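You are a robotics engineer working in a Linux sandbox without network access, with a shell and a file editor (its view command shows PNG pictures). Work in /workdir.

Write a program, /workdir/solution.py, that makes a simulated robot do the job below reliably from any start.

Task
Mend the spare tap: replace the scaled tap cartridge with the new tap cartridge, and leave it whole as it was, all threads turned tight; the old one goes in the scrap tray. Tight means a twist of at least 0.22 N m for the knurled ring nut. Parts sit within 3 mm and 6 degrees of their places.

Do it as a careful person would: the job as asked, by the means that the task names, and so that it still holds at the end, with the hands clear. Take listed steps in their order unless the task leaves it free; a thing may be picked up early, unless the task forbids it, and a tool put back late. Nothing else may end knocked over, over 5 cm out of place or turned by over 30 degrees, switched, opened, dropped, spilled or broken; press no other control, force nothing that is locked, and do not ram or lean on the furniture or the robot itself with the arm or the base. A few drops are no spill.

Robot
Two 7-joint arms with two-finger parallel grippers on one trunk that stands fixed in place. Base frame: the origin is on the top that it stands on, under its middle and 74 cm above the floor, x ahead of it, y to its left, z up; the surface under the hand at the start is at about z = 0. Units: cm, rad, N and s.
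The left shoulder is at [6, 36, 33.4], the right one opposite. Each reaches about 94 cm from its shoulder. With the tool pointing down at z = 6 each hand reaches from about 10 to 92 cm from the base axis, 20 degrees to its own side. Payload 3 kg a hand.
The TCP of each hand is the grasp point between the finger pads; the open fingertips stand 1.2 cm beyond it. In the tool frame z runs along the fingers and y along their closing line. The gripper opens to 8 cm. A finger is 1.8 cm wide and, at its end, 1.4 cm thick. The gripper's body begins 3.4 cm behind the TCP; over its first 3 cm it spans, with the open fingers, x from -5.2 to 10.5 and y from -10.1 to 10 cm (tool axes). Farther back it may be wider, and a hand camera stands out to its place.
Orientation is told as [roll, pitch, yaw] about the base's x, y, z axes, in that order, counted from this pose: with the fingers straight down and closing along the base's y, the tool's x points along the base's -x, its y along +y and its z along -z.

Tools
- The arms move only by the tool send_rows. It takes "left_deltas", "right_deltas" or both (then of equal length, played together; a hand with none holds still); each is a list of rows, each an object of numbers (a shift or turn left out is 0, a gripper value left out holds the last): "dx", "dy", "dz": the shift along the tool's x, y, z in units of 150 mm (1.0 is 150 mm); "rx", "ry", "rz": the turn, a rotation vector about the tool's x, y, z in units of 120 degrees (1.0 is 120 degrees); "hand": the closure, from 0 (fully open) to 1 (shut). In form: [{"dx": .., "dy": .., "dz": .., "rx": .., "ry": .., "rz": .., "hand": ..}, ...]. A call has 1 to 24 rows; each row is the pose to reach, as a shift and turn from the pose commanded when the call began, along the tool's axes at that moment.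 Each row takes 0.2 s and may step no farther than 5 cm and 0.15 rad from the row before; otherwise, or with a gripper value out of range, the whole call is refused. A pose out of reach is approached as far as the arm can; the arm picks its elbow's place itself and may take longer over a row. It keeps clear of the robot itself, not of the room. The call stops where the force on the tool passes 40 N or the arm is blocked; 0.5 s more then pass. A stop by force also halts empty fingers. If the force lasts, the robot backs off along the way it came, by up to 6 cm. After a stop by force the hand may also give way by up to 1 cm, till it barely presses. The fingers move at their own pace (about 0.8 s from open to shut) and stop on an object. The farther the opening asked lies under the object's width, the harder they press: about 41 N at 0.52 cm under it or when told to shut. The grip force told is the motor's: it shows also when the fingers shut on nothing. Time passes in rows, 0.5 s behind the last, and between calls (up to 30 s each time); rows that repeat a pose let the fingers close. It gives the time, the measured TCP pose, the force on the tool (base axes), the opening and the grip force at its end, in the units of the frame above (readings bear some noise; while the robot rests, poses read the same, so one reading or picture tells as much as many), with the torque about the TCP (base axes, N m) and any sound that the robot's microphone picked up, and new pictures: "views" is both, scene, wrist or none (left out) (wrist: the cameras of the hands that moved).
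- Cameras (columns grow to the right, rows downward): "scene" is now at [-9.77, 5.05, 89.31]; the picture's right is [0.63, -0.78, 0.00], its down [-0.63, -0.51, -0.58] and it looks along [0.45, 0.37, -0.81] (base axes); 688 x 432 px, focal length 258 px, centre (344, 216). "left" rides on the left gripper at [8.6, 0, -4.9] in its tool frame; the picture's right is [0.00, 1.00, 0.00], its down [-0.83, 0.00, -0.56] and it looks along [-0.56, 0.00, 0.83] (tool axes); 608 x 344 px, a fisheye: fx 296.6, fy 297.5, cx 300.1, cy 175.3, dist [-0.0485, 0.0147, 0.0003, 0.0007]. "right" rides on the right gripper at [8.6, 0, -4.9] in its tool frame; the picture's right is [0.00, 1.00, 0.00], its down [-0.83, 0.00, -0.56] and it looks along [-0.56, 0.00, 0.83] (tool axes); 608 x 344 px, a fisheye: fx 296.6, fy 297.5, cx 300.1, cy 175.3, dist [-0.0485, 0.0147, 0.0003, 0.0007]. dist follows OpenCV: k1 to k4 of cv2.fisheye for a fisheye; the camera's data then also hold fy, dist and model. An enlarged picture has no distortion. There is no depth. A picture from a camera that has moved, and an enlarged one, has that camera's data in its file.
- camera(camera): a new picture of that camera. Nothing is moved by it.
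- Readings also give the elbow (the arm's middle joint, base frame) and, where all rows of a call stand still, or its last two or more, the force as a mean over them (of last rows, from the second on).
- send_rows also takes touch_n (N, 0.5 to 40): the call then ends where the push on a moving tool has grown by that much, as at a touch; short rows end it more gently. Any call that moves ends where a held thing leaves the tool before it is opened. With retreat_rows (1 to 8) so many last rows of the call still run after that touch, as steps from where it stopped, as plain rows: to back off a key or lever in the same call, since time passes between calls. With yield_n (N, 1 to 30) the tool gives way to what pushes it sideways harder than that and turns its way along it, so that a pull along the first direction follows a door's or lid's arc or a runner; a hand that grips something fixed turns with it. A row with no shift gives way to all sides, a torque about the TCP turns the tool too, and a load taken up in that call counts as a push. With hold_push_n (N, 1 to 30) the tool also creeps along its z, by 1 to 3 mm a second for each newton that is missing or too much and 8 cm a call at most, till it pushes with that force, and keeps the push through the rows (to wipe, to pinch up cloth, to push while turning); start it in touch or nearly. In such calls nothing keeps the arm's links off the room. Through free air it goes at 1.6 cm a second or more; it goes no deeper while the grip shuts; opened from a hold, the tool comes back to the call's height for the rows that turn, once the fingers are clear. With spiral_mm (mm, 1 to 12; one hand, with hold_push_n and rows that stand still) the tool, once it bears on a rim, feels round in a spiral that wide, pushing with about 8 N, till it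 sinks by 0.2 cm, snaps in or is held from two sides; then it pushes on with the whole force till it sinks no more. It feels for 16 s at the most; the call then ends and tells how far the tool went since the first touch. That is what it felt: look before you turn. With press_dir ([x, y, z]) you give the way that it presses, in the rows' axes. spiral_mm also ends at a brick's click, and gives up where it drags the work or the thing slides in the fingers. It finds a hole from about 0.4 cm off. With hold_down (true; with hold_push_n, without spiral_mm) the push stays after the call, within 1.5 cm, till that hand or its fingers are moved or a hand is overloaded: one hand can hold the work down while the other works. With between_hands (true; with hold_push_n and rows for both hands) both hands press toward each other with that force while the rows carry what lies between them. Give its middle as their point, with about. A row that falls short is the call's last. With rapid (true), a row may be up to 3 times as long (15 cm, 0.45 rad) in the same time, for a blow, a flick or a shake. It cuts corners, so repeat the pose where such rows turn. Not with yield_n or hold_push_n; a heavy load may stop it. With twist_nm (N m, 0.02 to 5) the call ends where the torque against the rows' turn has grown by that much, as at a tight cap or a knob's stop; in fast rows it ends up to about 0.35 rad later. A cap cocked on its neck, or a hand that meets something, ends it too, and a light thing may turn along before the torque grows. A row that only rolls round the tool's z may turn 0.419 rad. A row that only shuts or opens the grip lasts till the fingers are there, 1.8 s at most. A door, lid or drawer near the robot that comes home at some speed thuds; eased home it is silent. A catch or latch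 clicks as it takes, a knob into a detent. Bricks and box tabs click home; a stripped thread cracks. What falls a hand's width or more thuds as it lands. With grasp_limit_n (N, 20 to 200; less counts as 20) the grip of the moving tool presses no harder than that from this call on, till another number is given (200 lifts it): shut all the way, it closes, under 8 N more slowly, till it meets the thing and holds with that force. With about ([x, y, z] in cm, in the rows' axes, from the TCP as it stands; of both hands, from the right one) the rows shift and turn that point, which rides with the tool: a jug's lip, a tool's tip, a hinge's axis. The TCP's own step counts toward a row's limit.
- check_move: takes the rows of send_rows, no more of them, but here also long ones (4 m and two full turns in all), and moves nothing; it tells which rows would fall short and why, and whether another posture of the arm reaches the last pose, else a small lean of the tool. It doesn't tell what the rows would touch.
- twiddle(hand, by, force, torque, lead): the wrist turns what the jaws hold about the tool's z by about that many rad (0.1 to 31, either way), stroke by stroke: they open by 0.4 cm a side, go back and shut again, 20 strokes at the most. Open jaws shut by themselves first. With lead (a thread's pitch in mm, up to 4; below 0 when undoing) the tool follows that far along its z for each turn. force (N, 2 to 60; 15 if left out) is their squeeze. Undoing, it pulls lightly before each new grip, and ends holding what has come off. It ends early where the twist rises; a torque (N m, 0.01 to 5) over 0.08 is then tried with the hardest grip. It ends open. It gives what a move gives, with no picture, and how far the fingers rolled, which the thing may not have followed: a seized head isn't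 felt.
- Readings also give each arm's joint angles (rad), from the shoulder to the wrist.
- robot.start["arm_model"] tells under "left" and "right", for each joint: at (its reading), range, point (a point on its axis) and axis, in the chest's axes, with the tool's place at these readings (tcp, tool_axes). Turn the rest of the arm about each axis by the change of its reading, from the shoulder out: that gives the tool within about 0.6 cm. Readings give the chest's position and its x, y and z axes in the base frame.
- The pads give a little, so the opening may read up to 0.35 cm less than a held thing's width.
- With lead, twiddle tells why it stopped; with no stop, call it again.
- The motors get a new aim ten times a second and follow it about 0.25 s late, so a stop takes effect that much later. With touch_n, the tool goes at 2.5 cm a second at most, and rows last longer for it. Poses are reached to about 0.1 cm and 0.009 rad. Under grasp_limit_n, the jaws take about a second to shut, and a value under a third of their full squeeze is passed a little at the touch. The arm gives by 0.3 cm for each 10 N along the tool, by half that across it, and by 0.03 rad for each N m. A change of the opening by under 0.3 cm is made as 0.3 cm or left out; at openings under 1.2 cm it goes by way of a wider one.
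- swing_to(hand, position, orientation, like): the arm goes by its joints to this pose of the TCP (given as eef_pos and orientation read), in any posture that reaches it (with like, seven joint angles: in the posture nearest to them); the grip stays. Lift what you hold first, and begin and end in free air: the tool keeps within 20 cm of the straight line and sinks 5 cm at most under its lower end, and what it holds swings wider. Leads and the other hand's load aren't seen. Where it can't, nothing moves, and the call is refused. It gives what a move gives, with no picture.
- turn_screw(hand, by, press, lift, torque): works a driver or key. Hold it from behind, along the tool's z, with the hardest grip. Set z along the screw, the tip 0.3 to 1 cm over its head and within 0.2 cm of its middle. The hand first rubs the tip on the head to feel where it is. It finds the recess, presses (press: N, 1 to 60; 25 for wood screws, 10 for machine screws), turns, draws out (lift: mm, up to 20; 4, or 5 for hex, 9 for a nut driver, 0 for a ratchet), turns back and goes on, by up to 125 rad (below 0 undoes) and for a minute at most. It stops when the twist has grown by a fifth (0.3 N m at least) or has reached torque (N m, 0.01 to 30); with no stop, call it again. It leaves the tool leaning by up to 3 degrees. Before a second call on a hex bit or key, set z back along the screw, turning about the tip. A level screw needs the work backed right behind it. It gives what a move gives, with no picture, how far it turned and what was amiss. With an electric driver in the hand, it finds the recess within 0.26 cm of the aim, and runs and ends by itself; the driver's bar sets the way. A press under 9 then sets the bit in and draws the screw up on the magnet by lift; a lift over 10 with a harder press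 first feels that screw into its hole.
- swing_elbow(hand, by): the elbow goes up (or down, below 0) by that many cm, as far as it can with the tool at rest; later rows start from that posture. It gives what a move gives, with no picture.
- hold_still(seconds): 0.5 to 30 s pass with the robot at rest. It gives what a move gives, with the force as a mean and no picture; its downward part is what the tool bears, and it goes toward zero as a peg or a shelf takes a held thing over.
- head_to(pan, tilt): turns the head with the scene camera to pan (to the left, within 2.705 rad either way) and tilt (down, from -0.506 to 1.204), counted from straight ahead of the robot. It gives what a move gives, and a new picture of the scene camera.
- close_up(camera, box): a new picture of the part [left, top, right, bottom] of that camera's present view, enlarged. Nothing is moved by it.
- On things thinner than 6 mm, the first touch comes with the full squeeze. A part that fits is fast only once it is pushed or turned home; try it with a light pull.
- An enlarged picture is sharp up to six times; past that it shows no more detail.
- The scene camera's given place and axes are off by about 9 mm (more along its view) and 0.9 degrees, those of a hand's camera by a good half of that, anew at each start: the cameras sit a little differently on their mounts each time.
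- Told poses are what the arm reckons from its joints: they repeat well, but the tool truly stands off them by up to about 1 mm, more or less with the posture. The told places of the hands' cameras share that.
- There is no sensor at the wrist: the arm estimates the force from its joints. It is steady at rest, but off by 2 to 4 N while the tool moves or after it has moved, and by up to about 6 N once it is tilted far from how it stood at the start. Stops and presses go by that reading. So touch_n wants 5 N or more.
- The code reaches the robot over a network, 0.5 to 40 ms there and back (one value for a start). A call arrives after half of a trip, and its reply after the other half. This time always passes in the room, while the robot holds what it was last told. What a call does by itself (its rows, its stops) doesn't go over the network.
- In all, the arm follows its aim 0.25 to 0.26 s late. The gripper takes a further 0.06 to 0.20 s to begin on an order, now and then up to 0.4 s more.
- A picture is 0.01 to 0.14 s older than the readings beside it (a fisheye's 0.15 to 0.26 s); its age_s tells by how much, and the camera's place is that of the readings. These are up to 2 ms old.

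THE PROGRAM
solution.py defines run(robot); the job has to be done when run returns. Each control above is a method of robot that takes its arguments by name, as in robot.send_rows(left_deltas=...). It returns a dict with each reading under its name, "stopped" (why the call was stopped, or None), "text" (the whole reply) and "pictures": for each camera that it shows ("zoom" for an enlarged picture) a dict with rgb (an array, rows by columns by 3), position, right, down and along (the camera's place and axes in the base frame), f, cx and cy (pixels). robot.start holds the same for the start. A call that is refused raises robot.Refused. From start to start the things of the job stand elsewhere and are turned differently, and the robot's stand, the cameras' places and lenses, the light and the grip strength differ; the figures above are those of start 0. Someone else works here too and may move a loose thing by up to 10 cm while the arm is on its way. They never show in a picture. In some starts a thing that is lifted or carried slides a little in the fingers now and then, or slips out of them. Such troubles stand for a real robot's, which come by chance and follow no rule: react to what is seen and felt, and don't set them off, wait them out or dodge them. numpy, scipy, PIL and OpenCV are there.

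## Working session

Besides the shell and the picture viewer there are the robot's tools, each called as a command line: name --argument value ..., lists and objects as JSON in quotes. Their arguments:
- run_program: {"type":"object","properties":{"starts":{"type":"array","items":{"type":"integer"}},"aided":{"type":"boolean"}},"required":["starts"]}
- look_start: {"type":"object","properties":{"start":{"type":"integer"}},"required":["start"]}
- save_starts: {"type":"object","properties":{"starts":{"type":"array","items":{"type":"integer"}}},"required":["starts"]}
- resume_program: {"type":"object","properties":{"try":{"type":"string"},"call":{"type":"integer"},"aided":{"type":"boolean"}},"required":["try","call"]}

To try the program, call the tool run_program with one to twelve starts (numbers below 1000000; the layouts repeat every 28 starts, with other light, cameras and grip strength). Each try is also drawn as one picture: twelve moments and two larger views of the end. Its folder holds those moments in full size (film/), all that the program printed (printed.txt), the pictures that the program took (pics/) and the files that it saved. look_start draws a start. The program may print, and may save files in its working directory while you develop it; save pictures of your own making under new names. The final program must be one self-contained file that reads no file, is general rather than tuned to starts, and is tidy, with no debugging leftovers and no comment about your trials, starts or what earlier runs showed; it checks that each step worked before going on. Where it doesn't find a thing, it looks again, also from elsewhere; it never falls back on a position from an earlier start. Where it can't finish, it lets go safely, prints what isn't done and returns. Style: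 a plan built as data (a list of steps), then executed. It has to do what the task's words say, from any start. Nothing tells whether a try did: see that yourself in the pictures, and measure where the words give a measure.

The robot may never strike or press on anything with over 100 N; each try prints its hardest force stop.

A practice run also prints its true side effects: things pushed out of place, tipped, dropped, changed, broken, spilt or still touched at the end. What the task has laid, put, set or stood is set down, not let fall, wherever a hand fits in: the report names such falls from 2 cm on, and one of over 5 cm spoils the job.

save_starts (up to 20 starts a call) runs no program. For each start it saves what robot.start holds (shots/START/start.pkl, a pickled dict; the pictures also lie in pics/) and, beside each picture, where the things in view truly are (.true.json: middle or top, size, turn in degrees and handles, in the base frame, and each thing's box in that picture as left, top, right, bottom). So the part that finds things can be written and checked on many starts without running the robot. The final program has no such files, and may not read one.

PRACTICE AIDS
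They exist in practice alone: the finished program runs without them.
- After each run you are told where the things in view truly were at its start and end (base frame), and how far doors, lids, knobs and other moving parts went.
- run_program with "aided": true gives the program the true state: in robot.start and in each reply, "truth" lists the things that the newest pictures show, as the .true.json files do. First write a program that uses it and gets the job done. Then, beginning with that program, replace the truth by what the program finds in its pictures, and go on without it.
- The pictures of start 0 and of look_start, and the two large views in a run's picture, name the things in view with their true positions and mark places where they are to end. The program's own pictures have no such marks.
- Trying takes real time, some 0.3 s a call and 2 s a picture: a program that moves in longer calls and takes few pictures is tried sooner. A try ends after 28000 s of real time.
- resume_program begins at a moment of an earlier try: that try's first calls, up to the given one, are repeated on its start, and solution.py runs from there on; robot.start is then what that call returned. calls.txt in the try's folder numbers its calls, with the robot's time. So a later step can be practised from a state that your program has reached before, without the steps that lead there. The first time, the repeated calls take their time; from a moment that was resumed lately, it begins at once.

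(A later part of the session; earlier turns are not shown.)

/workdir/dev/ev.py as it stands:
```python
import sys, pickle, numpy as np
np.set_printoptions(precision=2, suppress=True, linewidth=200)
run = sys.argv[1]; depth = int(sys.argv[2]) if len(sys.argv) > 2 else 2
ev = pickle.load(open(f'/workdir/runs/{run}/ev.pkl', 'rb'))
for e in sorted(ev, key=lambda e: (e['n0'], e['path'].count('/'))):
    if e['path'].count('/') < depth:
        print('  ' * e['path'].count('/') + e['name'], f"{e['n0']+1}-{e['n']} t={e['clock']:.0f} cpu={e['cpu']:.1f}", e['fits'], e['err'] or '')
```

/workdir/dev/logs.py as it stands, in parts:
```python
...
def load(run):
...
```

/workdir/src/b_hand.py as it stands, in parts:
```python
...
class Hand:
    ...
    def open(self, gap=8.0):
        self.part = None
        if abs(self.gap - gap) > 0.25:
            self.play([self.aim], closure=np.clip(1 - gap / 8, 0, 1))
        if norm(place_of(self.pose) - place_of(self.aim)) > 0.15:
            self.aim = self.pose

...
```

run_program --starts '[0,1,3,4,5,6,7,8,9,10,14,16]' --aided true

```text
start 0: the program ran to its end; ended at 442 s after 335 calls; force stops 0; side effects: none; picture: runs/023_start0/film.png
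truly, at the start (base frame, cm): new tap cartridge middle [24.6, 32.5, 4.2], turned -102.0 degrees; tap handle middle [35.5, 28.9, 15.0], turned -90.0 degrees; dome cover middle [35.5, 25.5, 12.3], turned -90.0 degrees; scrap tray top [22.8, 11.2, 0.4], turned 11.0 degrees; filter housing middle [39.1, 69.0, 6.9], turned -90.0 degrees; filter housing middle [30.3, 69.0, 6.9], turned -90.0 degrees; pump unit middle [52.5, -9.5, 7.6], turned -90.0 degrees; filter housing middle [21.5, 69.0, 6.9], turned -90.0 degrees; leaflet middle [57.6, 20.7, 13.3], turned -103.0 degrees; turned pump stand middle [52.5, -9.5, 5.0], turned -90.0 degrees; soap flask middle [43.5, -11.5, 5.6], turned -90.0 degrees
truly, at the end (base frame, cm): new tap cartridge middle [35.4, 25.5, 10.8], turned -90.0 degrees; tap handle middle [35.5, 28.8, 15.0], turned -90.0 degrees; dome cover middle [35.5, 25.5, 12.3], turned 22.0 degrees; scaled tap cartridge middle [22.6, 11.0, 4.6], turned -79.0 degrees; scrap tray top [22.8, 11.2, 0.4], turned 11.0 degrees; filter housing middle [21.5, 69.0, 6.9], turned -90.0 degrees; rail bow middle [52.4, -31.0, 7.5], turned -90.0 degrees; filter housing middle [30.3, 69.0, 6.9], turned -90.0 degrees; pump unit middle [52.5, -9.5, 7.6], turned -90.0 degrees; soap flask middle [43.5, -11.5, 5.6], turned -90.0 degrees; filter housing middle [39.1, 69.0, 6.9], turned -90.0 degrees; caddy base middle [40.6, -29.5, 2.7], turned -90.0 degrees; pump collar middle [35.0, -13.0, 1.0], turned -90.0 degrees; pressure meter middle [14.0, 79.1, 2.7], turned -90.0 degrees; flush stopper middle [14.0, 73.9, 2.3], turned -90.0 degrees; pump head middle [27.0, -13.8, 1.1], turned -90.0 degrees
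screw the ring nut on tight: the fingers missed the ring nut
The tap is mended.
real 576

start 1: the program ran to its end; ended at 256 s after 288 calls; force stops 0; side effects: tap cartridge is still touched; picture: runs/023_start1/film.png
truly, at the start (base frame, cm): new tap cartridge middle [24.5, 35.3, 4.2], turned -129.0 degrees; tap handle middle [35.5, 28.9, 15.0], turned -90.0 degrees; dome cover middle [35.5, 25.5, 12.3], turned -90.0 degrees; scrap tray top [23.6, 15.0, 0.4], turned -15.0 degrees; pump unit middle [52.5, -9.5, 7.6], turned -90.0 degrees; leaflet middle [53.8, 30.1, 13.3], turned -103.0 degrees; turned pump stand middle [52.5, -9.5, 5.0], turned -90.0 degrees; filter housing middle [39.1, 69.0, 6.9], turned -90.0 degrees; filter housing middle [30.3, 69.0, 6.9], turned -90.0 degrees; soap flask middle [43.5, -11.5, 5.6], turned -90.0 degrees; filter housing middle [21.5, 69.0, 6.9], turned -90.0 degrees
truly, at the end (base frame, cm): new tap cartridge middle [24.9, 27.1, 4.3], turned -90.0 degrees; tap handle middle [13.3, 0.2, 1.7], turned 30.0 degrees; knurled ring nut middle [37.5, 10.7, 1.2], turned -106.0 degrees; dome cover middle [14.5, -9.0, 1.1], turned -171.0 degrees; scaled tap cartridge middle [23.3, 14.8, 4.6], turned -73.0 degrees; scrap tray top [23.6, 15.0, 0.4], turned -15.0 degrees; scrap tray middle [23.6, 15.0, 1.1], turned -15.0 degrees; leaflet middle [54.3, 30.0, 13.3], turned -102.0 degrees; brush pot middle [28.5, -3.0, 2.4], turned -90.0 degrees; filter housing middle [21.5, 69.0, 6.9], turned -90.0 degrees; filter housing middle [30.3, 69.0, 6.9], turned -90.0 degrees; pump head middle [27.0, -13.8, 1.1], turned -90.0 degrees; filter housing middle [39.1, 69.0, 6.9], turned -90.0 degrees; pump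 collar middle [35.0, -13.0, 1.0], turned -90.0 degrees; soap flask middle [43.5, -11.5, 5.6], turned -90.0 degrees; pressure meter middle [14.0, 79.1, 2.7], turned -90.0 degrees
unscrew the ring nut: the ring nut left the fingers
put the new cartridge in: the right hand was held up: out of reach
put the new cartridge in: there is no room for the new cartridge
put the new cartridge in: there is no room for the new cartridge
put the new cartridge in: there is no room for the new cartridge
Stopped: it went wrong too often. Not done: put the new cartridge in; screw the ring nut on tight; press the dome cover on; put the handle on; take the hands away
real 399

start 3: the program ran to its end; ended at 485 s after 380 calls; force stops 0; side effects: none; picture: runs/023_start3/film.png
truly, at the start (base frame, cm): new tap cartridge middle [41.3, 35.1, 4.2], turned 161.0 degrees; tap handle middle [35.5, 28.9, 15.0], turned -90.0 degrees; dome cover middle [35.5, 25.5, 12.3], turned -90.0 degrees; scrap tray top [18.7, 13.1, 0.4], turned 30.0 degrees; pump unit middle [52.5, -9.5, 7.6], turned -90.0 degrees; turned pump stand middle [52.5, -9.5, 5.0], turned -90.0 degrees; soap flask middle [43.5, -11.5, 5.6], turned -90.0 degrees; leaflet middle [60.4, 34.9, 13.3], turned -89.0 degrees; rail bow middle [52.4, -31.0, 7.5], turned -90.0 degrees; filter housing middle [39.1, 69.0, 6.9], turned -90.0 degrees; leaflet middle [67.9, -29.5, 13.3], turned -90.0 degrees; filter housing middle [30.3, 69.0, 6.9], turned -90.0 degrees; pump collar middle [35.0, -13.0, 1.0], turned -90.0 degrees; brush pot middle [28.5, -3.0, 2.4], turned -90.0 degrees
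truly, at the end (base frame, cm): new tap cartridge middle [35.4, 25.5, 10.8], turned -89.0 degrees; tap handle middle [35.5, 28.9, 15.0], turned -90.0 degrees; dome cover middle [35.5, 25.5, 12.3], turned -9.0 degrees; scaled tap cartridge middle [18.8, 12.9, 4.6], turned -91.0 degrees; scrap tray top [18.7, 13.1, 0.4], turned 30.0 degrees; filter housing middle [21.5, 69.0, 6.9], turned -90.0 degrees; rail bow middle [52.4, -31.0, 7.5], turned -90.0 degrees; filter housing middle [30.3, 69.0, 6.9], turned -90.0 degrees; pump unit middle [52.5, -9.5, 7.6], turned -90.0 degrees; soap flask middle [43.5, -11.5, 5.6], turned -90.0 degrees; filter housing middle [39.1, 69.0, 6.9], turned -90.0 degrees; caddy base middle [40.6, -29.5, 2.7], turned -90.0 degrees; pressure meter middle [14.0, 79.1, 2.7], turned -90.0 degrees; pump collar middle [35.0, -13.0, 1.0], turned -90.0 degrees; flush stopper middle [14.0, 73.9, 2.3], turned -90.0 degrees; pump head middle [27.0, -13.8, 1.1], turned -90.0 degrees
put the handle on: the handle does not stay in one place
The tap is mended.
real 623

start 4: the program ran to its end; ended at 395 s after 301 calls; force stops 0; side effects: none; picture: runs/023_start4/film.png
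truly, at the start (base frame, cm): new tap cartridge middle [22.2, 26.4, 4.2], turned 131.0 degrees; tap handle middle [35.5, 28.9, 15.0], turned -90.0 degrees; dome cover middle [35.5, 25.5, 12.3], turned -90.0 degrees; scrap tray top [32.0, 11.0, 0.4], turned 2.0 degrees; pump unit middle [52.5, -9.5, 7.6], turned -90.0 degrees; filter housing middle [39.1, 69.0, 6.9], turned -90.0 degrees; filter housing middle [30.3, 69.0, 6.9], turned -90.0 degrees; turned pump stand middle [52.5, -9.5, 5.0], turned -90.0 degrees; soap flask middle [43.5, -11.5, 5.6], turned -90.0 degrees; filter housing middle [21.5, 69.0, 6.9], turned -90.0 degrees; leaflet middle [56.0, 26.9, 13.3], turned -82.0 degrees; scrap tray middle [32.0, 11.0, 1.1], turned 2.0 degrees; brush pot middle [28.5, -3.0, 2.4], turned -90.0 degrees
truly, at the end (base frame, cm): new tap cartridge middle [35.4, 25.5, 10.8], turned -90.0 degrees; tap handle middle [35.5, 28.9, 15.0], turned -90.0 degrees; dome cover middle [35.5, 25.5, 12.3], turned -42.0 degrees; scaled tap cartridge middle [31.9, 11.0, 4.6], turned -87.0 degrees; scrap tray top [32.0, 11.0, 0.4], turned 2.0 degrees; filter housing middle [21.5, 69.0, 6.9], turned -90.0 degrees; rail bow middle [52.4, -31.0, 7.5], turned -90.0 degrees; filter housing middle [30.3, 69.0, 6.9], turned -90.0 degrees; pump unit middle [52.5, -9.5, 7.6], turned -90.0 degrees; soap flask middle [43.5, -11.5, 5.6], turned -90.0 degrees; filter housing middle [39.1, 69.0, 6.9], turned -90.0 degrees; caddy base middle [40.6, -29.5, 2.7], turned -90.0 degrees; pump collar middle [35.0, -13.0, 1.0], turned -90.0 degrees; pressure meter middle [14.0, 79.1, 2.7], turned -90.0 degrees; flush stopper middle [14.0, 73.9, 2.3], turned -90.0 degrees; pump head middle [27.0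, -13.8, 1.1], turned -90.0 degrees
screw the ring nut on tight: the right hand was held up: out of reach
The tap is mended.
real 507

start 5: the program ran to its end; ended at 28 s after 33 calls; force stops 0; side effects: none; picture: runs/023_start5/film.png
truly, at the start (base frame, cm): new tap cartridge middle [32.5, 51.4, 4.2], turned -68.0 degrees; tap handle middle [35.5, 38.9, 15.0], turned -90.0 degrees; dome cover middle [35.5, 35.5, 12.3], turned -90.0 degrees; scrap tray top [18.7, 25.0, 0.4], turned 14.0 degrees; pump unit middle [52.5, 0.5, 7.6], turned -90.0 degrees; turned pump stand middle [52.5, 0.5, 5.0], turned -90.0 degrees; soap flask middle [43.5, -1.5, 5.6], turned -90.0 degrees; rail bow middle [52.4, -21.0, 7.5], turned -90.0 degrees; leaflet middle [67.9, -19.5, 13.3], turned -90.0 degrees; pump collar middle [35.0, -3.0, 1.0], turned -90.0 degrees; long drilled block middle [52.5, -21.0, 1.7], turned -90.0 degrees; leaflet middle [65.5, 32.3, 13.3], turned -92.0 degrees; caddy base middle [40.6, -19.5, 2.7], turned -90.0 degrees; brush pot middle [28.5, 7.0, 2.4], turned -90.0 degrees
truly, at the end (base frame, cm): new tap cartridge middle [32.5, 51.4, 4.2], turned -68.0 degrees; tap handle middle [35.5, 38.9, 15.0], turned -90.0 degrees; dome cover middle [35.5, 35.5, 12.3], turned -90.0 degrees; scrap tray top [18.7, 25.0, 0.4], turned 14.0 degrees; scrap tray middle [18.7, 25.0, 1.1], turned 14.0 degrees; leaflet middle [65.5, 32.3, 13.3], turned -92.0 degrees; filter housing middle [21.5, 79.0, 6.9], turned -90.0 degrees; filter housing middle [30.3, 79.0, 6.9], turned -90.0 degrees; brush pot middle [28.5, 7.0, 2.4], turned -90.0 degrees; filter housing middle [39.1, 79.0, 6.9], turned -90.0 degrees; pump unit middle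 [52.5, 0.5, 7.6], turned -90.0 degrees
look the table over: the right hand was held up: out of reach
look the table over: the right hand was held up: out of reach
look the table over: the right hand was held up: out of reach
look the table over: the right hand was held up: out of reach
Stopped: it went wrong too often. Not done: look the table over; take the handle off; take the dome cover off; unscrew the ring nut; put the scaled cartridge in the scrap tray; put the new cartridge in; screw the ring nut on tight; press the dome cover on; put the handle on; take the hands away
real 43

start 6: the program ran to its end; ended at 221 s after 189 calls; force stops 0; side effects: none; picture: runs/023_start6/film.png
truly, at the start (base frame, cm): new tap cartridge middle [30.6, 36.1, 4.2], turned -149.0 degrees; tap handle middle [35.5, 28.9, 15.0], turned -90.0 degrees; dome cover middle [35.5, 25.5, 12.3], turned -90.0 degrees; scrap tray top [19.9, 23.1, 0.4], turned -90.0 degrees; pump unit middle [52.5, -9.5, 7.6], turned -90.0 degrees; leaflet middle [56.6, 25.9, 13.3], turned -96.0 degrees; filter housing middle [39.1, 69.0, 6.9], turned -90.0 degrees; filter housing middle [30.3, 69.0, 6.9], turned -90.0 degrees; turned pump stand middle [52.5, -9.5, 5.0], turned -90.0 degrees; filter housing middle [21.5, 69.0, 6.9], turned -90.0 degrees; soap flask middle [43.5, -11.5, 5.6], turned -90.0 degrees
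truly, at the end (base frame, cm): new tap cartridge middle [30.6, 36.1, 4.2], turned -149.0 degrees; tap handle middle [33.8, 13.5, 1.7], turned -151.0 degrees; knurled ring nut middle [35.7, 7.7, 1.2], turned 27.0 degrees; dome cover middle [16.1, 9.1, 1.1], turned -61.0 degrees; scaled tap cartridge middle [19.7, 22.9, 4.6], turned -61.0 degrees; scrap tray top [19.9, 23.1, 0.4], turned -90.0 degrees; filter housing middle [21.5, 69.0, 6.9], turned -90.0 degrees; rail bow middle [52.4, -31.0, 7.5], turned -90.0 degrees; filter housing middle [30.3, 69.0, 6.9], turned -90.0 degrees; pump unit middle [52.5, -9.5, 7.6], turned -90.0 degrees; soap flask middle [43.5, -11.5, 5.6], turned -90.0 degrees; filter housing middle [39.1, 69.0, 6.9], turned -90.0 degrees; caddy base middle [40.6, -29.5, 2.7], turned -90.0 degrees; pump collar middle [35.0, -13.0, 1.0], turned -90.0 degrees; pressure meter middle [14.0, 79.1, 2.7], turned -90.0 degrees; flush stopper middle [14.0, 73.9, 2.3], turned -90.0 degrees
put the new cartridge in: no hand can get at the new cartridge
put the new cartridge in: no hand can get at the new cartridge
put the new cartridge in: no hand can get at the new cartridge
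put the new cartridge in: no hand can get at the new cartridge
Stopped: it went wrong too often. Not done: put the new cartridge in; screw the ring nut on tight; press the dome cover on; put the handle on; take the hands away
real 310

start 7: the program ran to its end; ended at 461 s after 340 calls; force stops 0; side effects: none; picture: runs/023_start7/film.png
truly, at the start (base frame, cm): new tap cartridge middle [42.6, 39.9, 4.2], turned -25.0 degrees; tap handle middle [35.5, 28.9, 15.0], turned -90.0 degrees; dome cover middle [35.5, 25.5, 12.3], turned -90.0 degrees; scrap tray top [24.6, 13.8, 0.4], turned -16.0 degrees; pump unit middle [52.5, -9.5, 7.6], turned -90.0 degrees; leaflet middle [56.8, 17.4, 13.3], turned -89.0 degrees; turned pump stand middle [52.5, -9.5, 5.0], turned -90.0 degrees; filter housing middle [39.1, 69.0, 6.9], turned -90.0 degrees; soap flask middle [43.5, -11.5, 5.6], turned -90.0 degrees; filter housing middle [30.3, 69.0, 6.9], turned -90.0 degrees; filter housing middle [21.5, 69.0, 6.9], turned -90.0 degrees; leaflet middle [67.9, -29.5, 13.3], turned -90.0 degrees; rail bow middle [52.4, -31.0, 7.5], turned -90.0 degrees
truly, at the end (base frame, cm): new tap cartridge middle [35.3, 25.5, 10.8], turned -90.0 degrees; tap handle middle [35.5, 28.8, 15.2], turned -89.0 degrees; dome cover middle [35.5, 25.5, 12.4], turned 109.0 degrees; scaled tap cartridge middle [24.2, 13.7, 4.6], turned -77.0 degrees; scrap tray top [24.6, 13.8, 0.4], turned -16.0 degrees; filter housing middle [21.5, 69.0, 6.9], turned -90.0 degrees; rail bow middle [52.4, -31.0, 7.5], turned -90.0 degrees; filter housing middle [30.3, 69.0, 6.9], turned -90.0 degrees; pump unit middle [52.5, -9.5, 7.6], turned -90.0 degrees; soap flask middle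 [43.5, -11.5, 5.6], turned -90.0 degrees; filter housing middle [39.1, 69.0, 6.9], turned -90.0 degrees; caddy base middle [40.6, -29.5, 2.7], turned -90.0 degrees; pressure meter middle [14.0, 79.1, 2.7], turned -90.0 degrees; pump collar middle [35.0, -13.0, 1.0], turned -90.0 degrees; flush stopper middle [14.0, 73.9, 2.3], turned -90.0 degrees; pump head middle [27.0, -13.8, 1.1], turned -90.0 degrees
put the new cartridge in: the right hand was held up: stopped in row 12 (right hand): the arm was blocked (forearm on something outside); the commanded pose is now the measured one
put the new cartridge in: the right hand was held up: stopped in row 3 (right hand): the arm was blocked (forearm on something outside); the commanded pose is now the measured one
put the new cartridge in: the right hand was held up: stopped in row 2 (right hand): the arm was blocked; the commanded pose is now the measured one
The tap is mended.
real 574

start 8: the program ran to its end; ended at 28 s after 33 calls; force stops 0; side effects: none; picture: runs/023_start8/film.png
truly, at the start (base frame, cm): new tap cartridge middle [23.8, 47.6, 4.2], turned -50.0 degrees; tap handle middle [35.5, 38.9, 15.0], turned -90.0 degrees; dome cover middle [35.5, 35.5, 12.3], turned -90.0 degrees; scrap tray top [32.7, 17.1, 0.4], turned 7.0 degrees; pump unit middle [52.5, 0.5, 7.6], turned -90.0 degrees; soap flask middle [43.5, -1.5, 5.6], turned -90.0 degrees; turned pump stand middle [52.5, 0.5, 5.0], turned -90.0 degrees; leaflet middle [56.8, 30.9, 13.3], turned -90.0 degrees; filter housing middle [39.1, 79.0, 6.9], turned -90.0 degrees; filter housing middle [30.3, 79.0, 6.9], turned -90.0 degrees; rail bow middle [52.4, -21.0, 7.5], turned -90.0 degrees; pump collar middle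 [35.0, -3.0, 1.0], turned -90.0 degrees; brush pot middle [28.5, 7.0, 2.4], turned -90.0 degrees; scrap tray middle [32.7, 17.1, 1.1], turned 7.0 degrees; filter housing middle [21.5, 79.0, 6.9], turned -90.0 degrees; pump head middle [27.0, -3.8, 1.1], turned -90.0 degrees
truly, at the end (base frame, cm): new tap cartridge middle [23.8, 47.6, 4.2], turned -50.0 degrees; tap handle middle [35.5, 38.9, 15.0], turned -90.0 degrees; dome cover middle [35.5, 35.5, 12.3], turned -90.0 degrees; scrap tray top [32.7, 17.1, 0.4], turned 7.0 degrees; leaflet middle [56.8, 30.9, 13.3], turned -90.0 degrees; scrap tray middle [32.7, 17.1, 1.1], turned 7.0 degrees; filter housing middle [21.5, 79.0, 6.9], turned -90.0 degrees; filter housing middle [30.3, 79.0, 6.9], turned -90.0 degrees; brush pot middle [28.5, 7.0, 2.4], turned -90.0 degrees; filter housing middle [39.1, 79.0, 6.9], turned -90.0 degrees; pump unit middle [52.5, 0.5, 7.6], turned -90.0 degrees
look the table over: the right hand was held up: out of reach
look the table over: the right hand was held up: out of reach
look the table over: the right hand was held up: out of reach
look the table over: the right hand was held up: out of reach
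Stopped: it went wrong too often. Not done: look the table over; take the handle off; take the dome cover off; unscrew the ring nut; put the scaled cartridge in the scrap tray; put the new cartridge in; screw the ring nut on tight; press the dome cover on; put the handle on; take the hands away
real 42

start 9: the program ran to its end; ended at 390 s after 295 calls; force stops 0; side effects: none; picture: runs/023_start9/film.png
truly, at the start (base frame, cm): new tap cartridge middle [29.7, 37.4, 4.2], turned 118.0 degrees; tap handle middle [35.5, 28.9, 15.0], turned -90.0 degrees; dome cover middle [35.5, 25.5, 12.3], turned -90.0 degrees; scrap tray top [20.9, 19.0, 0.4], turned -8.0 degrees; leaflet middle [53.7, 22.5, 13.3], turned -87.0 degrees; pump unit middle [52.5, -9.5, 7.6], turned -90.0 degrees; turned pump stand middle [52.5, -9.5, 5.0], turned -90.0 degrees; soap flask middle [43.5, -11.5, 5.6], turned -90.0 degrees; filter housing middle [39.1, 69.0, 6.9], turned -90.0 degrees; filter housing middle [30.3, 69.0, 6.9], turned -90.0 degrees
truly, at the end (base frame, cm): new tap cartridge middle [35.3, 25.5, 10.8], turned -89.0 degrees; tap handle middle [35.5, 28.8, 15.0], turned -90.0 degrees; dome cover middle [35.5, 25.5, 12.3], turned -101.0 degrees; scaled tap cartridge middle [20.7, 18.7, 4.6], turned -68.0 degrees; scrap tray top [20.9, 19.0, 0.4], turned -8.0 degrees; rail bow middle [52.4, -31.0, 7.5], turned -90.0 degrees; filter housing middle [21.5, 69.0, 6.9], turned -90.0 degrees; filter housing middle [30.3, 69.0, 6.9], turned -90.0 degrees; pump unit middle [52.5, -9.5, 7.6], turned -90.0 degrees; soap flask middle [43.5, -11.5, 5.6], turned -90.0 degrees; filter housing middle [39.1, 69.0, 6.9], turned -90.0 degrees;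 caddy base middle [40.6, -29.5, 2.7], turned -90.0 degrees; pump collar middle [35.0, -13.0, 1.0], turned -90.0 degrees; pressure meter middle [14.0, 79.1, 2.7], turned -90.0 degrees; flush stopper middle [14.0, 73.9, 2.3], turned -90.0 degrees; pump head middle [27.0, -13.8, 1.1], turned -90.0 degrees
The tap is mended.
real 519

start 10: the program ran to its end; ended at 408 s after 291 calls; force stops 0; side effects: none; picture: runs/023_start10/film.png
truly, at the start (base frame, cm): new tap cartridge middle [23.1, 22.0, 4.2], turned 77.0 degrees; tap handle middle [35.5, 28.9, 15.0], turned -90.0 degrees; dome cover middle [35.5, 25.5, 12.3], turned -90.0 degrees; scrap tray top [36.3, 10.6, 0.4], turned 30.0 degrees; leaflet middle [60.9, 34.5, 13.3], turned -105.0 degrees; filter housing middle [39.1, 69.0, 6.9], turned -90.0 degrees; pump unit middle [52.5, -9.5, 7.6], turned -90.0 degrees; filter housing middle [30.3, 69.0, 6.9], turned -90.0 degrees; turned pump stand middle [52.5, -9.5, 5.0], turned -90.0 degrees; soap flask middle [43.5, -11.5, 5.6], turned -90.0 degrees; filter housing middle [21.5, 69.0, 6.9], turned -90.0 degrees; rail bow middle [52.4, -31.0, 7.5], turned -90.0 degrees; leaflet middle [67.9, -29.5, 13.3], turned -90.0 degrees
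truly, at the end (base frame, cm): new tap cartridge middle [35.3, 25.5, 10.8], turned -89.0 degrees; tap handle middle [35.5, 28.8, 15.0], turned -90.0 degrees; dome cover middle [35.5, 25.5, 12.3], turned -154.0 degrees; scaled tap cartridge middle [36.3, 10.6, 4.6], turned -122.0 degrees; scrap tray top [36.3, 10.6, 0.4], turned 30.0 degrees; filter housing middle [21.5, 69.0, 6.9], turned -90.0 degrees; rail bow middle [52.4, -31.0, 7.5], turned -90.0 degrees; filter housing middle [30.3, 69.0, 6.9], turned -90.0 degrees; pump unit middle [52.5, -9.5, 7.6], turned -90.0 degrees; soap flask middle [43.5, -11.5, 5.6], turned -90.0 degrees; filter housing middle [39.1, 69.0, 6.9], turned -90.0 degrees; caddy base middle [40.6, -29.5, 2.7], turned -90.0 degrees; pump collar middle [35.0, -13.0, 1.0], turned -90.0 degrees; pressure meter middle [14.0, 79.1, 2.7], turned -90.0 degrees; flush stopper middle [14.0, 73.9, 2.3], turned -90.0 degrees; pump head middle [27.0, -13.8, 1.1], turned -90.0 degrees
The tap is mended.
real 536

start 14: the program ran to its end; ended at 479 s after 369 calls; force stops 0; side effects: none; picture: runs/023_start14/film.png
truly, at the start (base frame, cm): new tap cartridge middle [20.7, 28.7, 4.2], turned 41.0 degrees; tap handle middle [35.5, 28.9, 15.0], turned -90.0 degrees; dome cover middle [35.5, 25.5, 12.3], turned -90.0 degrees; scrap tray top [33.5, 41.2, 0.4], turned 95.0 degrees; pump unit middle [52.5, -9.5, 7.6], turned -90.0 degrees; turned pump stand middle [52.5, -9.5, 5.0], turned -90.0 degrees; leaflet middle [53.2, 21.1, 13.3], turned -92.0 degrees; filter housing middle [39.1, 69.0, 6.9], turned -90.0 degrees; filter housing middle [30.3, 69.0, 6.9], turned -90.0 degrees; scrap tray middle [33.5, 41.2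, 1.1], turned 95.0 degrees; soap flask middle [43.5, -11.5, 5.6], turned -90.0 degrees; filter housing middle [21.5, 69.0, 6.9], turned -90.0 degrees; rail bow middle [52.4, -31.0, 7.5], turned -90.0 degrees; leaflet middle [67.9, -29.5, 13.3], turned -90.0 degrees; pump collar middle [35.0, -13.0, 1.0], turned -90.0 degrees
truly, at the end (base frame, cm): new tap cartridge middle [35.3, 25.5, 10.8], turned -90.0 degrees; tap handle middle [35.4, 28.8, 15.0], turned -90.0 degrees; knurled ring nut middle [35.5, 25.5, 11.5], turned -171.0 degrees; dome cover middle [35.5, 25.5, 12.3], turned -135.0 degrees; scaled tap cartridge middle [33.0, 43.3, 4.6], turned 65.0 degrees; scrap tray top [33.6, 41.2, 0.4], turned 95.0 degrees; filter housing middle [21.5, 69.0, 6.9], turned -90.0 degrees; rail bow middle [52.4, -31.0, 7.5], turned -90.0 degrees; filter housing middle [30.3, 69.0, 6.9], turned -90.0 degrees; pump unit middle [52.5, -9.5, 7.6], turned -90.0 degrees; soap flask middle [43.5, -11.5, 5.6], turned -90.0 degrees; filter housing middle [39.1, 69.0, 6.9], turned -90.0 degrees; caddy base middle [40.6, -29.5, 2.7], turned -90.0 degrees; pressure meter middle [14.0, 79.1, 2.7], turned -90.0 degrees; pump collar middle [35.0, -13.0, 1.0], turned -90.0 degrees; flush stopper middle [14.0, 73.9, 2.3], turned -90.0 degrees
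put the new cartridge in: the right hand was held up: out of reach
The tap is mended.
real 640

start 16: the program ran to its end; ended at 404 s after 311 calls; force stops 0; side effects: none; picture: runs/023_start16/film.png
truly, at the start (base frame, cm): new tap cartridge middle [19.6, 29.4, 4.2], turned -145.0 degrees; tap handle middle [35.5, 28.9, 15.0], turned -90.0 degrees; dome cover middle [35.5, 25.5, 12.3], turned -90.0 degrees; scrap tray top [19.3, 10.1, 0.4], turned 14.0 degrees; pump unit middle [52.5, -9.5, 7.6], turned -90.0 degrees; leaflet middle [55.5, 17.0, 13.3], turned -86.0 degrees; turned pump stand middle [52.5, -9.5, 5.0], turned -90.0 degrees; soap flask middle [43.5, -11.5, 5.6], turned -90.0 degrees; brush pot middle [28.5, -3.0, 2.4], turned -90.0 degrees; pump collar middle [35.0, -13.0, 1.0], turned -90.0 degrees; filter housing middle [39.1, 69.0, 6.9], turned -90.0 degrees; filter housing middle [30.3, 69.0, 6.9], turned -90.0 degrees; rail bow middle [52.4, -31.0, 7.5], turned -90.0 degrees
truly, at the end (base frame, cm): new tap cartridge middle [35.4, 25.5, 10.8], turned -90.0 degrees; tap handle middle [35.6, 28.8, 15.0], turned -90.0 degrees; dome cover middle [35.5, 25.5, 12.3], turned 21.0 degrees; scaled tap cartridge middle [19.2, 9.9, 4.6], turned -76.0 degrees; scrap tray top [19.3, 10.1, 0.4], turned 14.0 degrees; filter housing middle [21.5, 69.0, 6.9], turned -90.0 degrees; rail bow middle [52.4, -31.0, 7.5], turned -90.0 degrees; filter housing middle [30.3, 69.0, 6.9], turned -90.0 degrees; pump unit middle [52.5, -9.5, 7.6], turned -90.0 degrees; soap flask middle [43.5, -11.5, 5.6], turned -90.0 degrees; filter housing middle [39.1, 69.0, 6.9], turned -90.0 degrees; caddy base middle [40.6, -29.5,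 2.7], turned -90.0 degrees; pump collar middle [35.0, -13.0, 1.0], turned -90.0 degrees; pressure meter middle [14.0, 79.1, 2.7], turned -90.0 degrees; flush stopper middle [14.0, 73.9, 2.3], turned -90.0 degrees; pump head middle [27.0, -13.8, 1.1], turned -90.0 degrees
The tap is mended.
real 521
```

```bash
cd /workdir && cat > dev/err.py <<'E'
import sys, pickle, numpy as np
np.set_printoptions(precision=2, suppress=True, linewidth=200)
def line(r,w=130):
    rp=r['reply']; ar=r['args']; side='left' if 'left_deltas' in ar or ar.get('camera')=='left' else 'right'
    extra=[l for l in rp['text'].split('\n') if not l.startswith(('left_','right_','chest','head','clock')) and 'joints allow' not in l and 'it has an f' not in l]
    opts=' '.join(f'{k[:5]}={v}' for k,v in ar.items() if 'deltas' not in k and k not in('box','camera','seconds'))
    rows=ar.get(side+'_deltas')
    s=f"{r['n']} {r['tag'].split('/')[-1].split(':')[0][:11]} {r['name'][:5]} {side[0]}{len(rows) if rows else ''} {opts}"
    if r['name']=='send_rows': s+=f" {rp[side+'_eef_pos']} {np.round(rp[side+'_orientation'],2).tolist()} F{rp[side+'_contact_force']} g{rp[side+'_finger_gap']} q7 {rp[side+'_joint angles'][6]:.2f}".replace(', ',',')
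    return s+' '+' | '.join(extra).replace('the commanded pose is now the measured one','').replace('the force on the tool changed by as much as was asked','touch').replace('the commanded pose now lies on the row\'s line, as far along as the tool','')[:w]
if __name__=='__main__':
    run=sys.argv[1]; L=pickle.load(open(f'/workdir/runs/{run}/log.pkl','rb')); ev=pickle.load(open(f'/workdir/runs/{run}/ev.pkl','rb'))
    if len(sys.argv)>3:
        for r in L[int(sys.argv[2])-1:int(sys.argv[3])]:
            if r['name']!='hold_still': print(line(r,int(sys.argv[4]) if len(sys.argv)>4 else 130))
    else:
        seen=set(); k=int(sys.argv[2]) if len(sys.argv)>2 else 3
        for e in ev:
            if e['err'] and e['n'] not in seen and len(seen)<3:
                seen.add(e['n']); print('==',run,e['path'],e['err'][:70])
                for r in L[max(e['n']-k,0):e['n']]:
                    if r['name']!='hold_still': print(line(r,330))
E
python3 dev/err.py 023_start0 6; python3 dev/err.py 023_start4 3;  python3 dev/err.py 023_start5 2 | head -3; python3 dev/err.py 023_start14 3; python3 dev/err.py 023_start1 3
```

```text
== 023_start0 mount:ring nut/hold:right:ring nut/pick:right:ring nut Setback('the fingers missed the ring nut')
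213 locate close r  
214 pick send_ r1  [16.06,-0.21,10.44] [0.0,0.0,-2.62] F[0.4,-1.3,-0.4] g5.75 q7 -2.36 
215 pick send_ r7 touch=9 [16.15,-0.26,3.35] [0.0,0.0,-2.62] F[-0.1,-1.5,1.4] g5.75 q7 -2.20 
216 pick send_ r1  [16.05,-0.19,3.36] [0.0,0.0,-2.62] F[1.7,-1.0,0.6] g5.75 q7 -2.20 
217 pick send_ r4 touch=9 [16.04,-0.18,2.36] [0.0,0.0,-2.62] F[2.0,-0.8,0.3] g5.75 q7 -2.18 
218 pick send_ r1 grasp=200 [16.03,-0.19,2.36] [-0.0,-0.0,-2.61] F[1.4,-1.2,-0.9] g0.0 q7 -2.20 
== 023_start4 mount:ring nut/hold:right:ring nut/pick:right:ring nut Setback('the right hand was held up: out of reach')
194 pick send_ r8 touch=9 [14.52,-7.32,3.38] [-0.01,0.0,2.62] F[0.5,1.3,1.4] g5.78 q7 -2.21 
195 pick send_ r1  [14.51,-7.42,3.27] [0.0,-0.0,2.62] F[0.6,1.2,1.3] g5.78 q7 -2.21 
196 pick send_ r4 touch=9 [14.49,-7.42,3.27] [0.0,-0.0,2.62] F[0.6,1.6,1.2] g5.78 q7 -2.21 right hand out of reach, approached as far as the arm can: row 2 (row 2: the arm would meet the robot's body; short by 0.4 cm and 0.0 rad)
== 023_start5 survey/calibrate_on_dots Setback('the right hand was held up: out of reach')
25 calibrate_o close r  
26 calibrate_o send_ r3  [35.39,38.38,22.78] [0.0,0.0,-0.0] F[-1.0,-0.3,0.7] g8.02 q7 1.24 right hand out of reach, approached as far as the arm can: row 3 (row 3: the arm is stretched; short by 2.0 cm and 0.0 rad)
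== 023_start14 mount:new cartridge/travel:right Setback('the right hand was held up: out of reach')
230 sight_load close r  
231 travel send_ r21  [25.15,23.63,21.58] [0.0,0.01,1.21] F[-1.7,0.3,0.8] g0.85 q7 0.23 right hand out of reach, approached as far as the arm can: row 11 (row 11: the arm would meet the other arm; short by 0.9 cm and 0.105 rad)
== 023_start1 take_off:ring nut/set_aside:right:right/travel:right Setback('the ring nut left the fingers')
129 sight_load close r  
130 choose_spot check r6  every row is in reach
131 travel send_ r14  [34.74,17.27,20.36] [0.01,-0.0,-0.27] F[1.4,0.9,-0.4] g0.0 q7 0.86 heard: thud | stopped in row 6 (right hand): the held thing left the tool; 
== 023_start1 mount:new cartridge/hold:right:new cartridge/pick:right:new cartridge Setback('the right hand was held up: out of reach')
202 pick send_ r4 touch=9 [24.99,27.09,5.55] [0.0,0.25,-0.01] F[1.3,0.0,0.1] g4.37 q7 0.83 
203 pick send_ r1 grasp=200 [24.99,27.09,5.56] [0.0,0.25,-0.01] F[1.3,-0.1,0.3] g2.32 q7 0.83 
204 pick send_ r2  [24.97,27.11,5.62] [0.0,0.25,-0.01] F[1.8,-0.2,-0.1] g2.32 q7 0.83 right hand out of reach, approached as far as the arm can: row 1 (row 1: the arm would meet the other arm; short by 0.9 cm and 0.0 rad)
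== 023_start1 mount:new cartridge/hold:right:new cartridge/set_aside:right:right/choose_spot:right:right Setback('there is no room for the new cartridge')
230 choose_spot check r7  right hand would fall short: row 1, 2, 3, 4, 5, 6, 7 (row 1: the arm would meet the other arm; short by 24.0 cm and 0.0 rad; no clear posture reaches the last pose from here; it does with the tool turned by [0.262, -0.436, 0.14] rad about the base axes)
231 choose_spot check r5  right hand would fall short: row 1 (row 1: the arm would meet the other arm; short by 6.0 cm and 0.0 rad; another posture of the arm reaches the last pose)
232 choose_spot check r5  right hand would fall short: row 1 (row 1: the arm would meet the other arm; short by 6.0 cm and 0.0 rad; another posture of the arm reaches the last pose)
```

```bash
cd /workdir && cat > dev/tr.py <<'E'
import sys, pickle, numpy as np
# tr.py RUN name [from to]: prints the truth of a thing whenever it changes
run,name=sys.argv[1:3]; L=pickle.load(open(f'/workdir/runs/{run}/log.pkl','rb')); a,b=(int(sys.argv[3]),int(sys.argv[4])) if len(sys.argv)>4 else (0,9999)
last=None
for r in L:
    if not a<=r['n']<=b: continue
    T=r['reply'].get('truth') or []
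    if isinstance(T,dict): T=sum(T.values(),[])
    for t in T:
        if name in t['name']:
            v={k:x for k,x in t.items() if k not in('box','name','size','handles','camera')}
            if v!=last: print(r['n'],r['tag'].split('/')[-1][:14],v); last=v
            break
E
python3 dev/tr.py 023_start0 'ring nut' 130 230; python3 dev/tr.py 023_start1 'leaflet' | grep -v 67.9 | head; python3 dev/tr.py 023_start1 'ring nut' 120 160;  python3 dev/err.py 023_start7 2; python3 dev/ev.py 023_start3 4 | sed -n '/mount:handle/,$p' | cut -c1-100 | head -24
```

```text
130 travel:right {'centre': [20.6, 5.7, 19.0], 'yaw': 97.0, 'tilt': 0, 'foot_top_z': [17.8, 20.1]}
131 travel:right {'centre': [16.1, -0.3, 4.0], 'yaw': 146.0, 'tilt': 0, 'foot_top_z': [2.8, 5.2]}
134 set_down:right {'centre': [16.1, -0.2, 1.6], 'yaw': 146.0, 'tilt': 0, 'foot_top_z': [0.5, 2.8]}
135 set_down:right {'centre': [16.1, -0.2, 1.2], 'yaw': 147.0, 'tilt': 0, 'foot_top_z': [0.0, 2.3]}
215 pick:right:rin {'centre': [21.6, -6.0, 1.2], 'yaw': 146.0, 'tilt': 0, 'foot_top_z': [0.0, 2.3]}
1 survey {'centre': [53.8, 30.1, 13.3], 'yaw': -103.0, 'tilt': 0, 'foot_top_z': [0.0, 26.5]}
131 travel:right {'centre': [54.3, 30.0, 13.3], 'yaw': -102.0, 'tilt': 0, 'foot_top_z': [0.0, 26.5]}
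120 unscrew:right {'centre': [35.5, 25.5, 12.0], 'yaw': -65.0, 'tilt': 0, 'foot_top_z': [10.8, 13.2]}
121 regrip_nut:rig {'centre': [35.5, 25.5, 12.0], 'yaw': -65.0, 'tilt': 0, 'foot_top_z': [10.8, 13.1]}
125 unscrew:right {'centre': [35.5, 25.5, 12.7], 'yaw': -65.0, 'tilt': 0, 'foot_top_z': [11.5, 13.8]}
126 lift_off:right {'centre': [35.5, 25.5, 13.5], 'yaw': -65.0, 'tilt': 0, 'foot_top_z': [12.4, 14.7]}
127 lift_off:right {'centre': [35.6, 25.4, 17.0], 'yaw': -65.0, 'tilt': 0, 'foot_top_z': [15.9, 18.2]}
128 sight_load:rig {'centre': [35.5, 25.4, 17.0], 'yaw': -65.0, 'tilt': 0, 'foot_top_z': [15.8, 18.1]}
131 travel:right {'centre': [37.5, 10.7, 1.2], 'yaw': -105.0, 'tilt': 1, 'foot_top_z': [0.0, 2.3]}
132 recover {'centre': [37.5, 10.7, 1.2], 'yaw': -106.0, 'tilt': 0, 'foot_top_z': [0.0, 2.3]}
== 023_start7 mount:new cartridge/hold:right:new cartridge/pick:left:new cartridge/engage:left/withdraw:right/travel:right Setback('the right hand was held up: stopped in row 12 (right hand): t
162 locate close r  
163 travel send_ r12  [33.58,-14.92,38.77] [-0.0,-0.01,0.66] F[0.1,0.9,0.4] g2.86 q7 0.40 the right forearm leant on something, up to 70 N | hardest press of base, trunk or arm so far: 68 N | stops so far: 1 | stopped in row 12 (right hand): the arm was blocked (forearm on something outside); 
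== 023_start7 mount:new cartridge/hold:right:new cartridge/pick:left:new cartridge/engage:left/withdraw:right/travel:right Setback('the right hand was held up: stopped in row 3 (right hand): th
164 recover send_ r1  [33.58,-14.92,38.77] [-0.0,-0.01,0.66] F[0.2,0.9,0.5] g4.36 q7 0.40 hardest press of base, trunk or arm so far: 68 N | stops so far: 1
165 travel send_ r3  [34.24,-16.95,40.4] [0.0,-0.01,0.59] F[0.5,-0.4,-0.1] g4.36 q7 0.40 the right forearm leant on something, up to 52 N | hardest press of base, trunk or arm so far: 68 N | stops so far: 2 | stopped in row 3 (right hand): the arm was blocked (forearm on something outside); 
== 023_start7 mount:new cartridge/hold:right:new cartridge/pick:left:new cartridge/engage:left/withdraw:right/travel:right Setback('the right hand was held up: stopped in row 2 (right hand): th
166 recover send_ r1  [34.24,-16.95,40.4] [0.0,-0.01,0.59] F[0.6,-0.4,-0.1] g5.86 q7 0.40 hardest press of base, trunk or arm so far: 68 N | stops so far: 2
167 travel send_ r2  [34.83,-18.68,41.72] [0.0,-0.01,0.52] F[-0.3,-0.2,-0.2] g5.86 q7 0.38 the right forearm leant on something, up to 39 N | hardest press of base, trunk or arm so far: 68 N | stops so far: 3 | stopped in row 2 (right hand): the arm was blocked; 
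mount:handle 306-353 t=450 cpu=4.9 [0.4] Setback('the handle does not stay in one place')
  hold:right:handle 306-353 t=450 cpu=4.9 [0.4] Setback('the handle does not stay in one place')
    pick:right:handle 306-353 t=450 cpu=4.9 [0.4] Setback('the handle does not stay in one place')
      engage:right 306-305 t=408 cpu=0.0 [0.47] 
      choose_grasp:right:handle 306-306 t=408 cpu=0.0 [0.47] 
      travel:right 307-307 t=411 cpu=0.0 [0.47] 
      locate:right:handle 308-317 t=418 cpu=1.2 [0.41] 
      choose_grasp:right:handle 318-318 t=418 cpu=0.0 [0.41] 
      travel:right 319-319 t=421 cpu=0.0 [0.41] 
      locate:right:handle 320-329 t=429 cpu=1.2 [0.41] 
      choose_grasp:right:handle 330-330 t=429 cpu=0.0 [0.41] 
      travel:right 331-331 t=432 cpu=0.0 [0.41] 
      locate:right:handle 332-341 t=439 cpu=1.2 [0.41] 
      choose_grasp:right:handle 342-342 t=439 cpu=0.0 [0.41] 
      travel:right 343-343 t=442 cpu=0.0 [0.41] 
      locate:right:handle 344-353 t=450 cpu=1.2 [0.4] 
recover 354-356 t=456 cpu=0.0 [0.4] 
mount:handle 357-379 t=481 cpu=0.6 [0.43] 
  hold:right:handle 357-366 t=469 cpu=0.1 [0.42] 
    pick:right:handle 357-366 t=469 cpu=0.1 [0.42] 
      engage:right 357-356 t=456 cpu=0.0 [0.4] 
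      choose_grasp:right:handle 357-357 t=456 cpu=0.0 [0.4] 
      travel:right 358-358 t=459 cpu=0.0 [0.4] 
      locate:right:handle 359-360 t=460 cpu=0.1 [0.42] 
```

```bash
cd /workdir && python3 - <<'E'
import pickle
L=pickle.load(open('/workdir/runs/023_start7/log.pkl','rb'))
last=None
for r in L[:175]:
    rp=r['reply']
    if r['name']=='send_rows' and 'right_deltas' in r['args'] and (r['tag'].endswith('travel:right') or r['n']<6): print(r['n'],rp['clock'],rp['right_eef_pos'],rp['right_elbow'],rp['right_joint angles'])
E
ls runs/023_start7/film; python3 dev/err.py 023_start7 150 163 60 | cut -c1-140
```

```text
2 1.7 [62.36, 2.73, 43.1] [23.31, -24.81, 58.7] [0.543, 0.428, 0.082, 1.225, -0.035, 1.489, 0.62]
4 6.1 [30.55, 0.51, 38.88] [4.69, -34.71, 65.99] [0.637, -0.258, 0.22, 2.176, 0.281, 1.424, 0.777]
48 54.8 [35.39, 25.35, 23.05] [21.1, -18.29, 56.4] [0.686, 0.562, 0.529, 1.623, -0.314, 1.044, -0.265]
60 71.6 [38.26, 7.41, 4.72] [21.89, -20.19, 57.1] [0.71, 0.506, 0.195, 2.232, -0.241, 0.414, 1.101]
70 82.0 [35.34, 25.48, 20.89] [18.89, -16.6, 56.31] [0.881, 0.548, 0.29, 1.641, -0.187, 0.984, 1.236]
83 101.9 [20.44, 7.08, 19.71] [6.19, -29.51, 65.38] [0.517, -0.086, 0.74, 2.539, 0.087, 0.656, -1.62]
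84 104.7 [15.8, 1.43, 4.74] [15.1, -22.41, 61.59] [0.787, 0.283, 0.394, 2.709, -0.609, 0.197, -1.897]
94 115.7 [35.42, 25.33, 20.86] [22.3, -18.2, 55.41] [0.639, 0.607, 0.585, 1.639, -0.384, 1.014, -2.314]
130 180.1 [14.41, -7.52, 12.92] [11.09, -38.89, 65.49] [1.731, -0.33, -0.592, 3.03, -0.463, 0.426, -0.86]
131 181.6 [14.46, -7.55, 5.32] [5.89, -24.3, 63.9] [1.838, 0.119, -0.375, 2.978, 0.613, 0.07, -1.595]
141 192.8 [35.48, 25.53, 22.34] [6.91, -10.99, 54.41] [1.777, 0.681, -0.817, 1.607, 0.539, 1.094, -0.757]
153 208.6 [24.37, 13.72, 12.14] [3.1, -16.89, 59.7] [2.03, 0.429, -0.789, 2.265, 0.529, 0.641, -0.953]
163 222.0 [33.58, -14.92, 38.77] [7.19, -55.19, 59.8] [1.393, -0.831, -0.586, 2.532, -0.435, 1.363, 0.4]
165 224.7 [34.24, -16.95, 40.4] [4.81, -55.18, 59.81] [1.29, -0.84, -0.534, 2.513, -0.398, 1.396, 0.396]
167 227.5 [34.83, -18.68, 41.72] [2.5, -54.61, 60.0] [1.183, -0.834, -0.48, 2.496, -0.356, 1.415, 0.377]
169 229.4 [35.86, -22.0, 44.12] [1.0, -54.59, 59.8] [1.114, -0.85, -0.476, 2.436, -0.347, 1.503, 0.414]
00_0s.png
01_22s.png
02_50s.png
03_73s.png
04_95s.png
05_123s.png
06_166s.png
07_206s.png
08_254s.png
09_314s.png
10_388s.png
11_461s.png
151 sight_load close r  
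152 choose_tray check r4  every row is in reach
153 travel send_ r9  [24.37,13.72,12.14] [0.01,0.0,1.8] F[0.3,0.0,1.1] g0.86 q7 -0.95 
155 reach_tray camer r  taken
156 sight_load close r  
157 set_down send_ r4 touch=8 [24.35,13.73,8.73] [0.01,0.0,1.8] F[0.9,0.0,0.9] g0.86 q7 -1.01 
158 set_down send_ r10 touch=6 [24.41,13.74,8.08] [0.01,0.0,1.8] F[0.8,0.5,1.6] g0.86 q7 -1.02 stopped in row 9 (right hand): touch;  got
159 set_down send_ r1  [24.41,13.74,8.08] [0.01,0.0,1.8] F[0.8,0.8,1.0] g2.86 q7 -1.02 
160 set_down send_ r5  [24.46,13.75,16.11] [0.01,0.0,1.8] F[0.0,0.3,-0.8] g2.86 q7 -0.87 
162 locate close r  
163 travel send_ r12  [33.58,-14.92,38.77] [-0.0,-0.01,0.66] F[0.1,0.9,0.4] g2.86 q7 0.40 the right forearm leant on something, up to 70 N |
```

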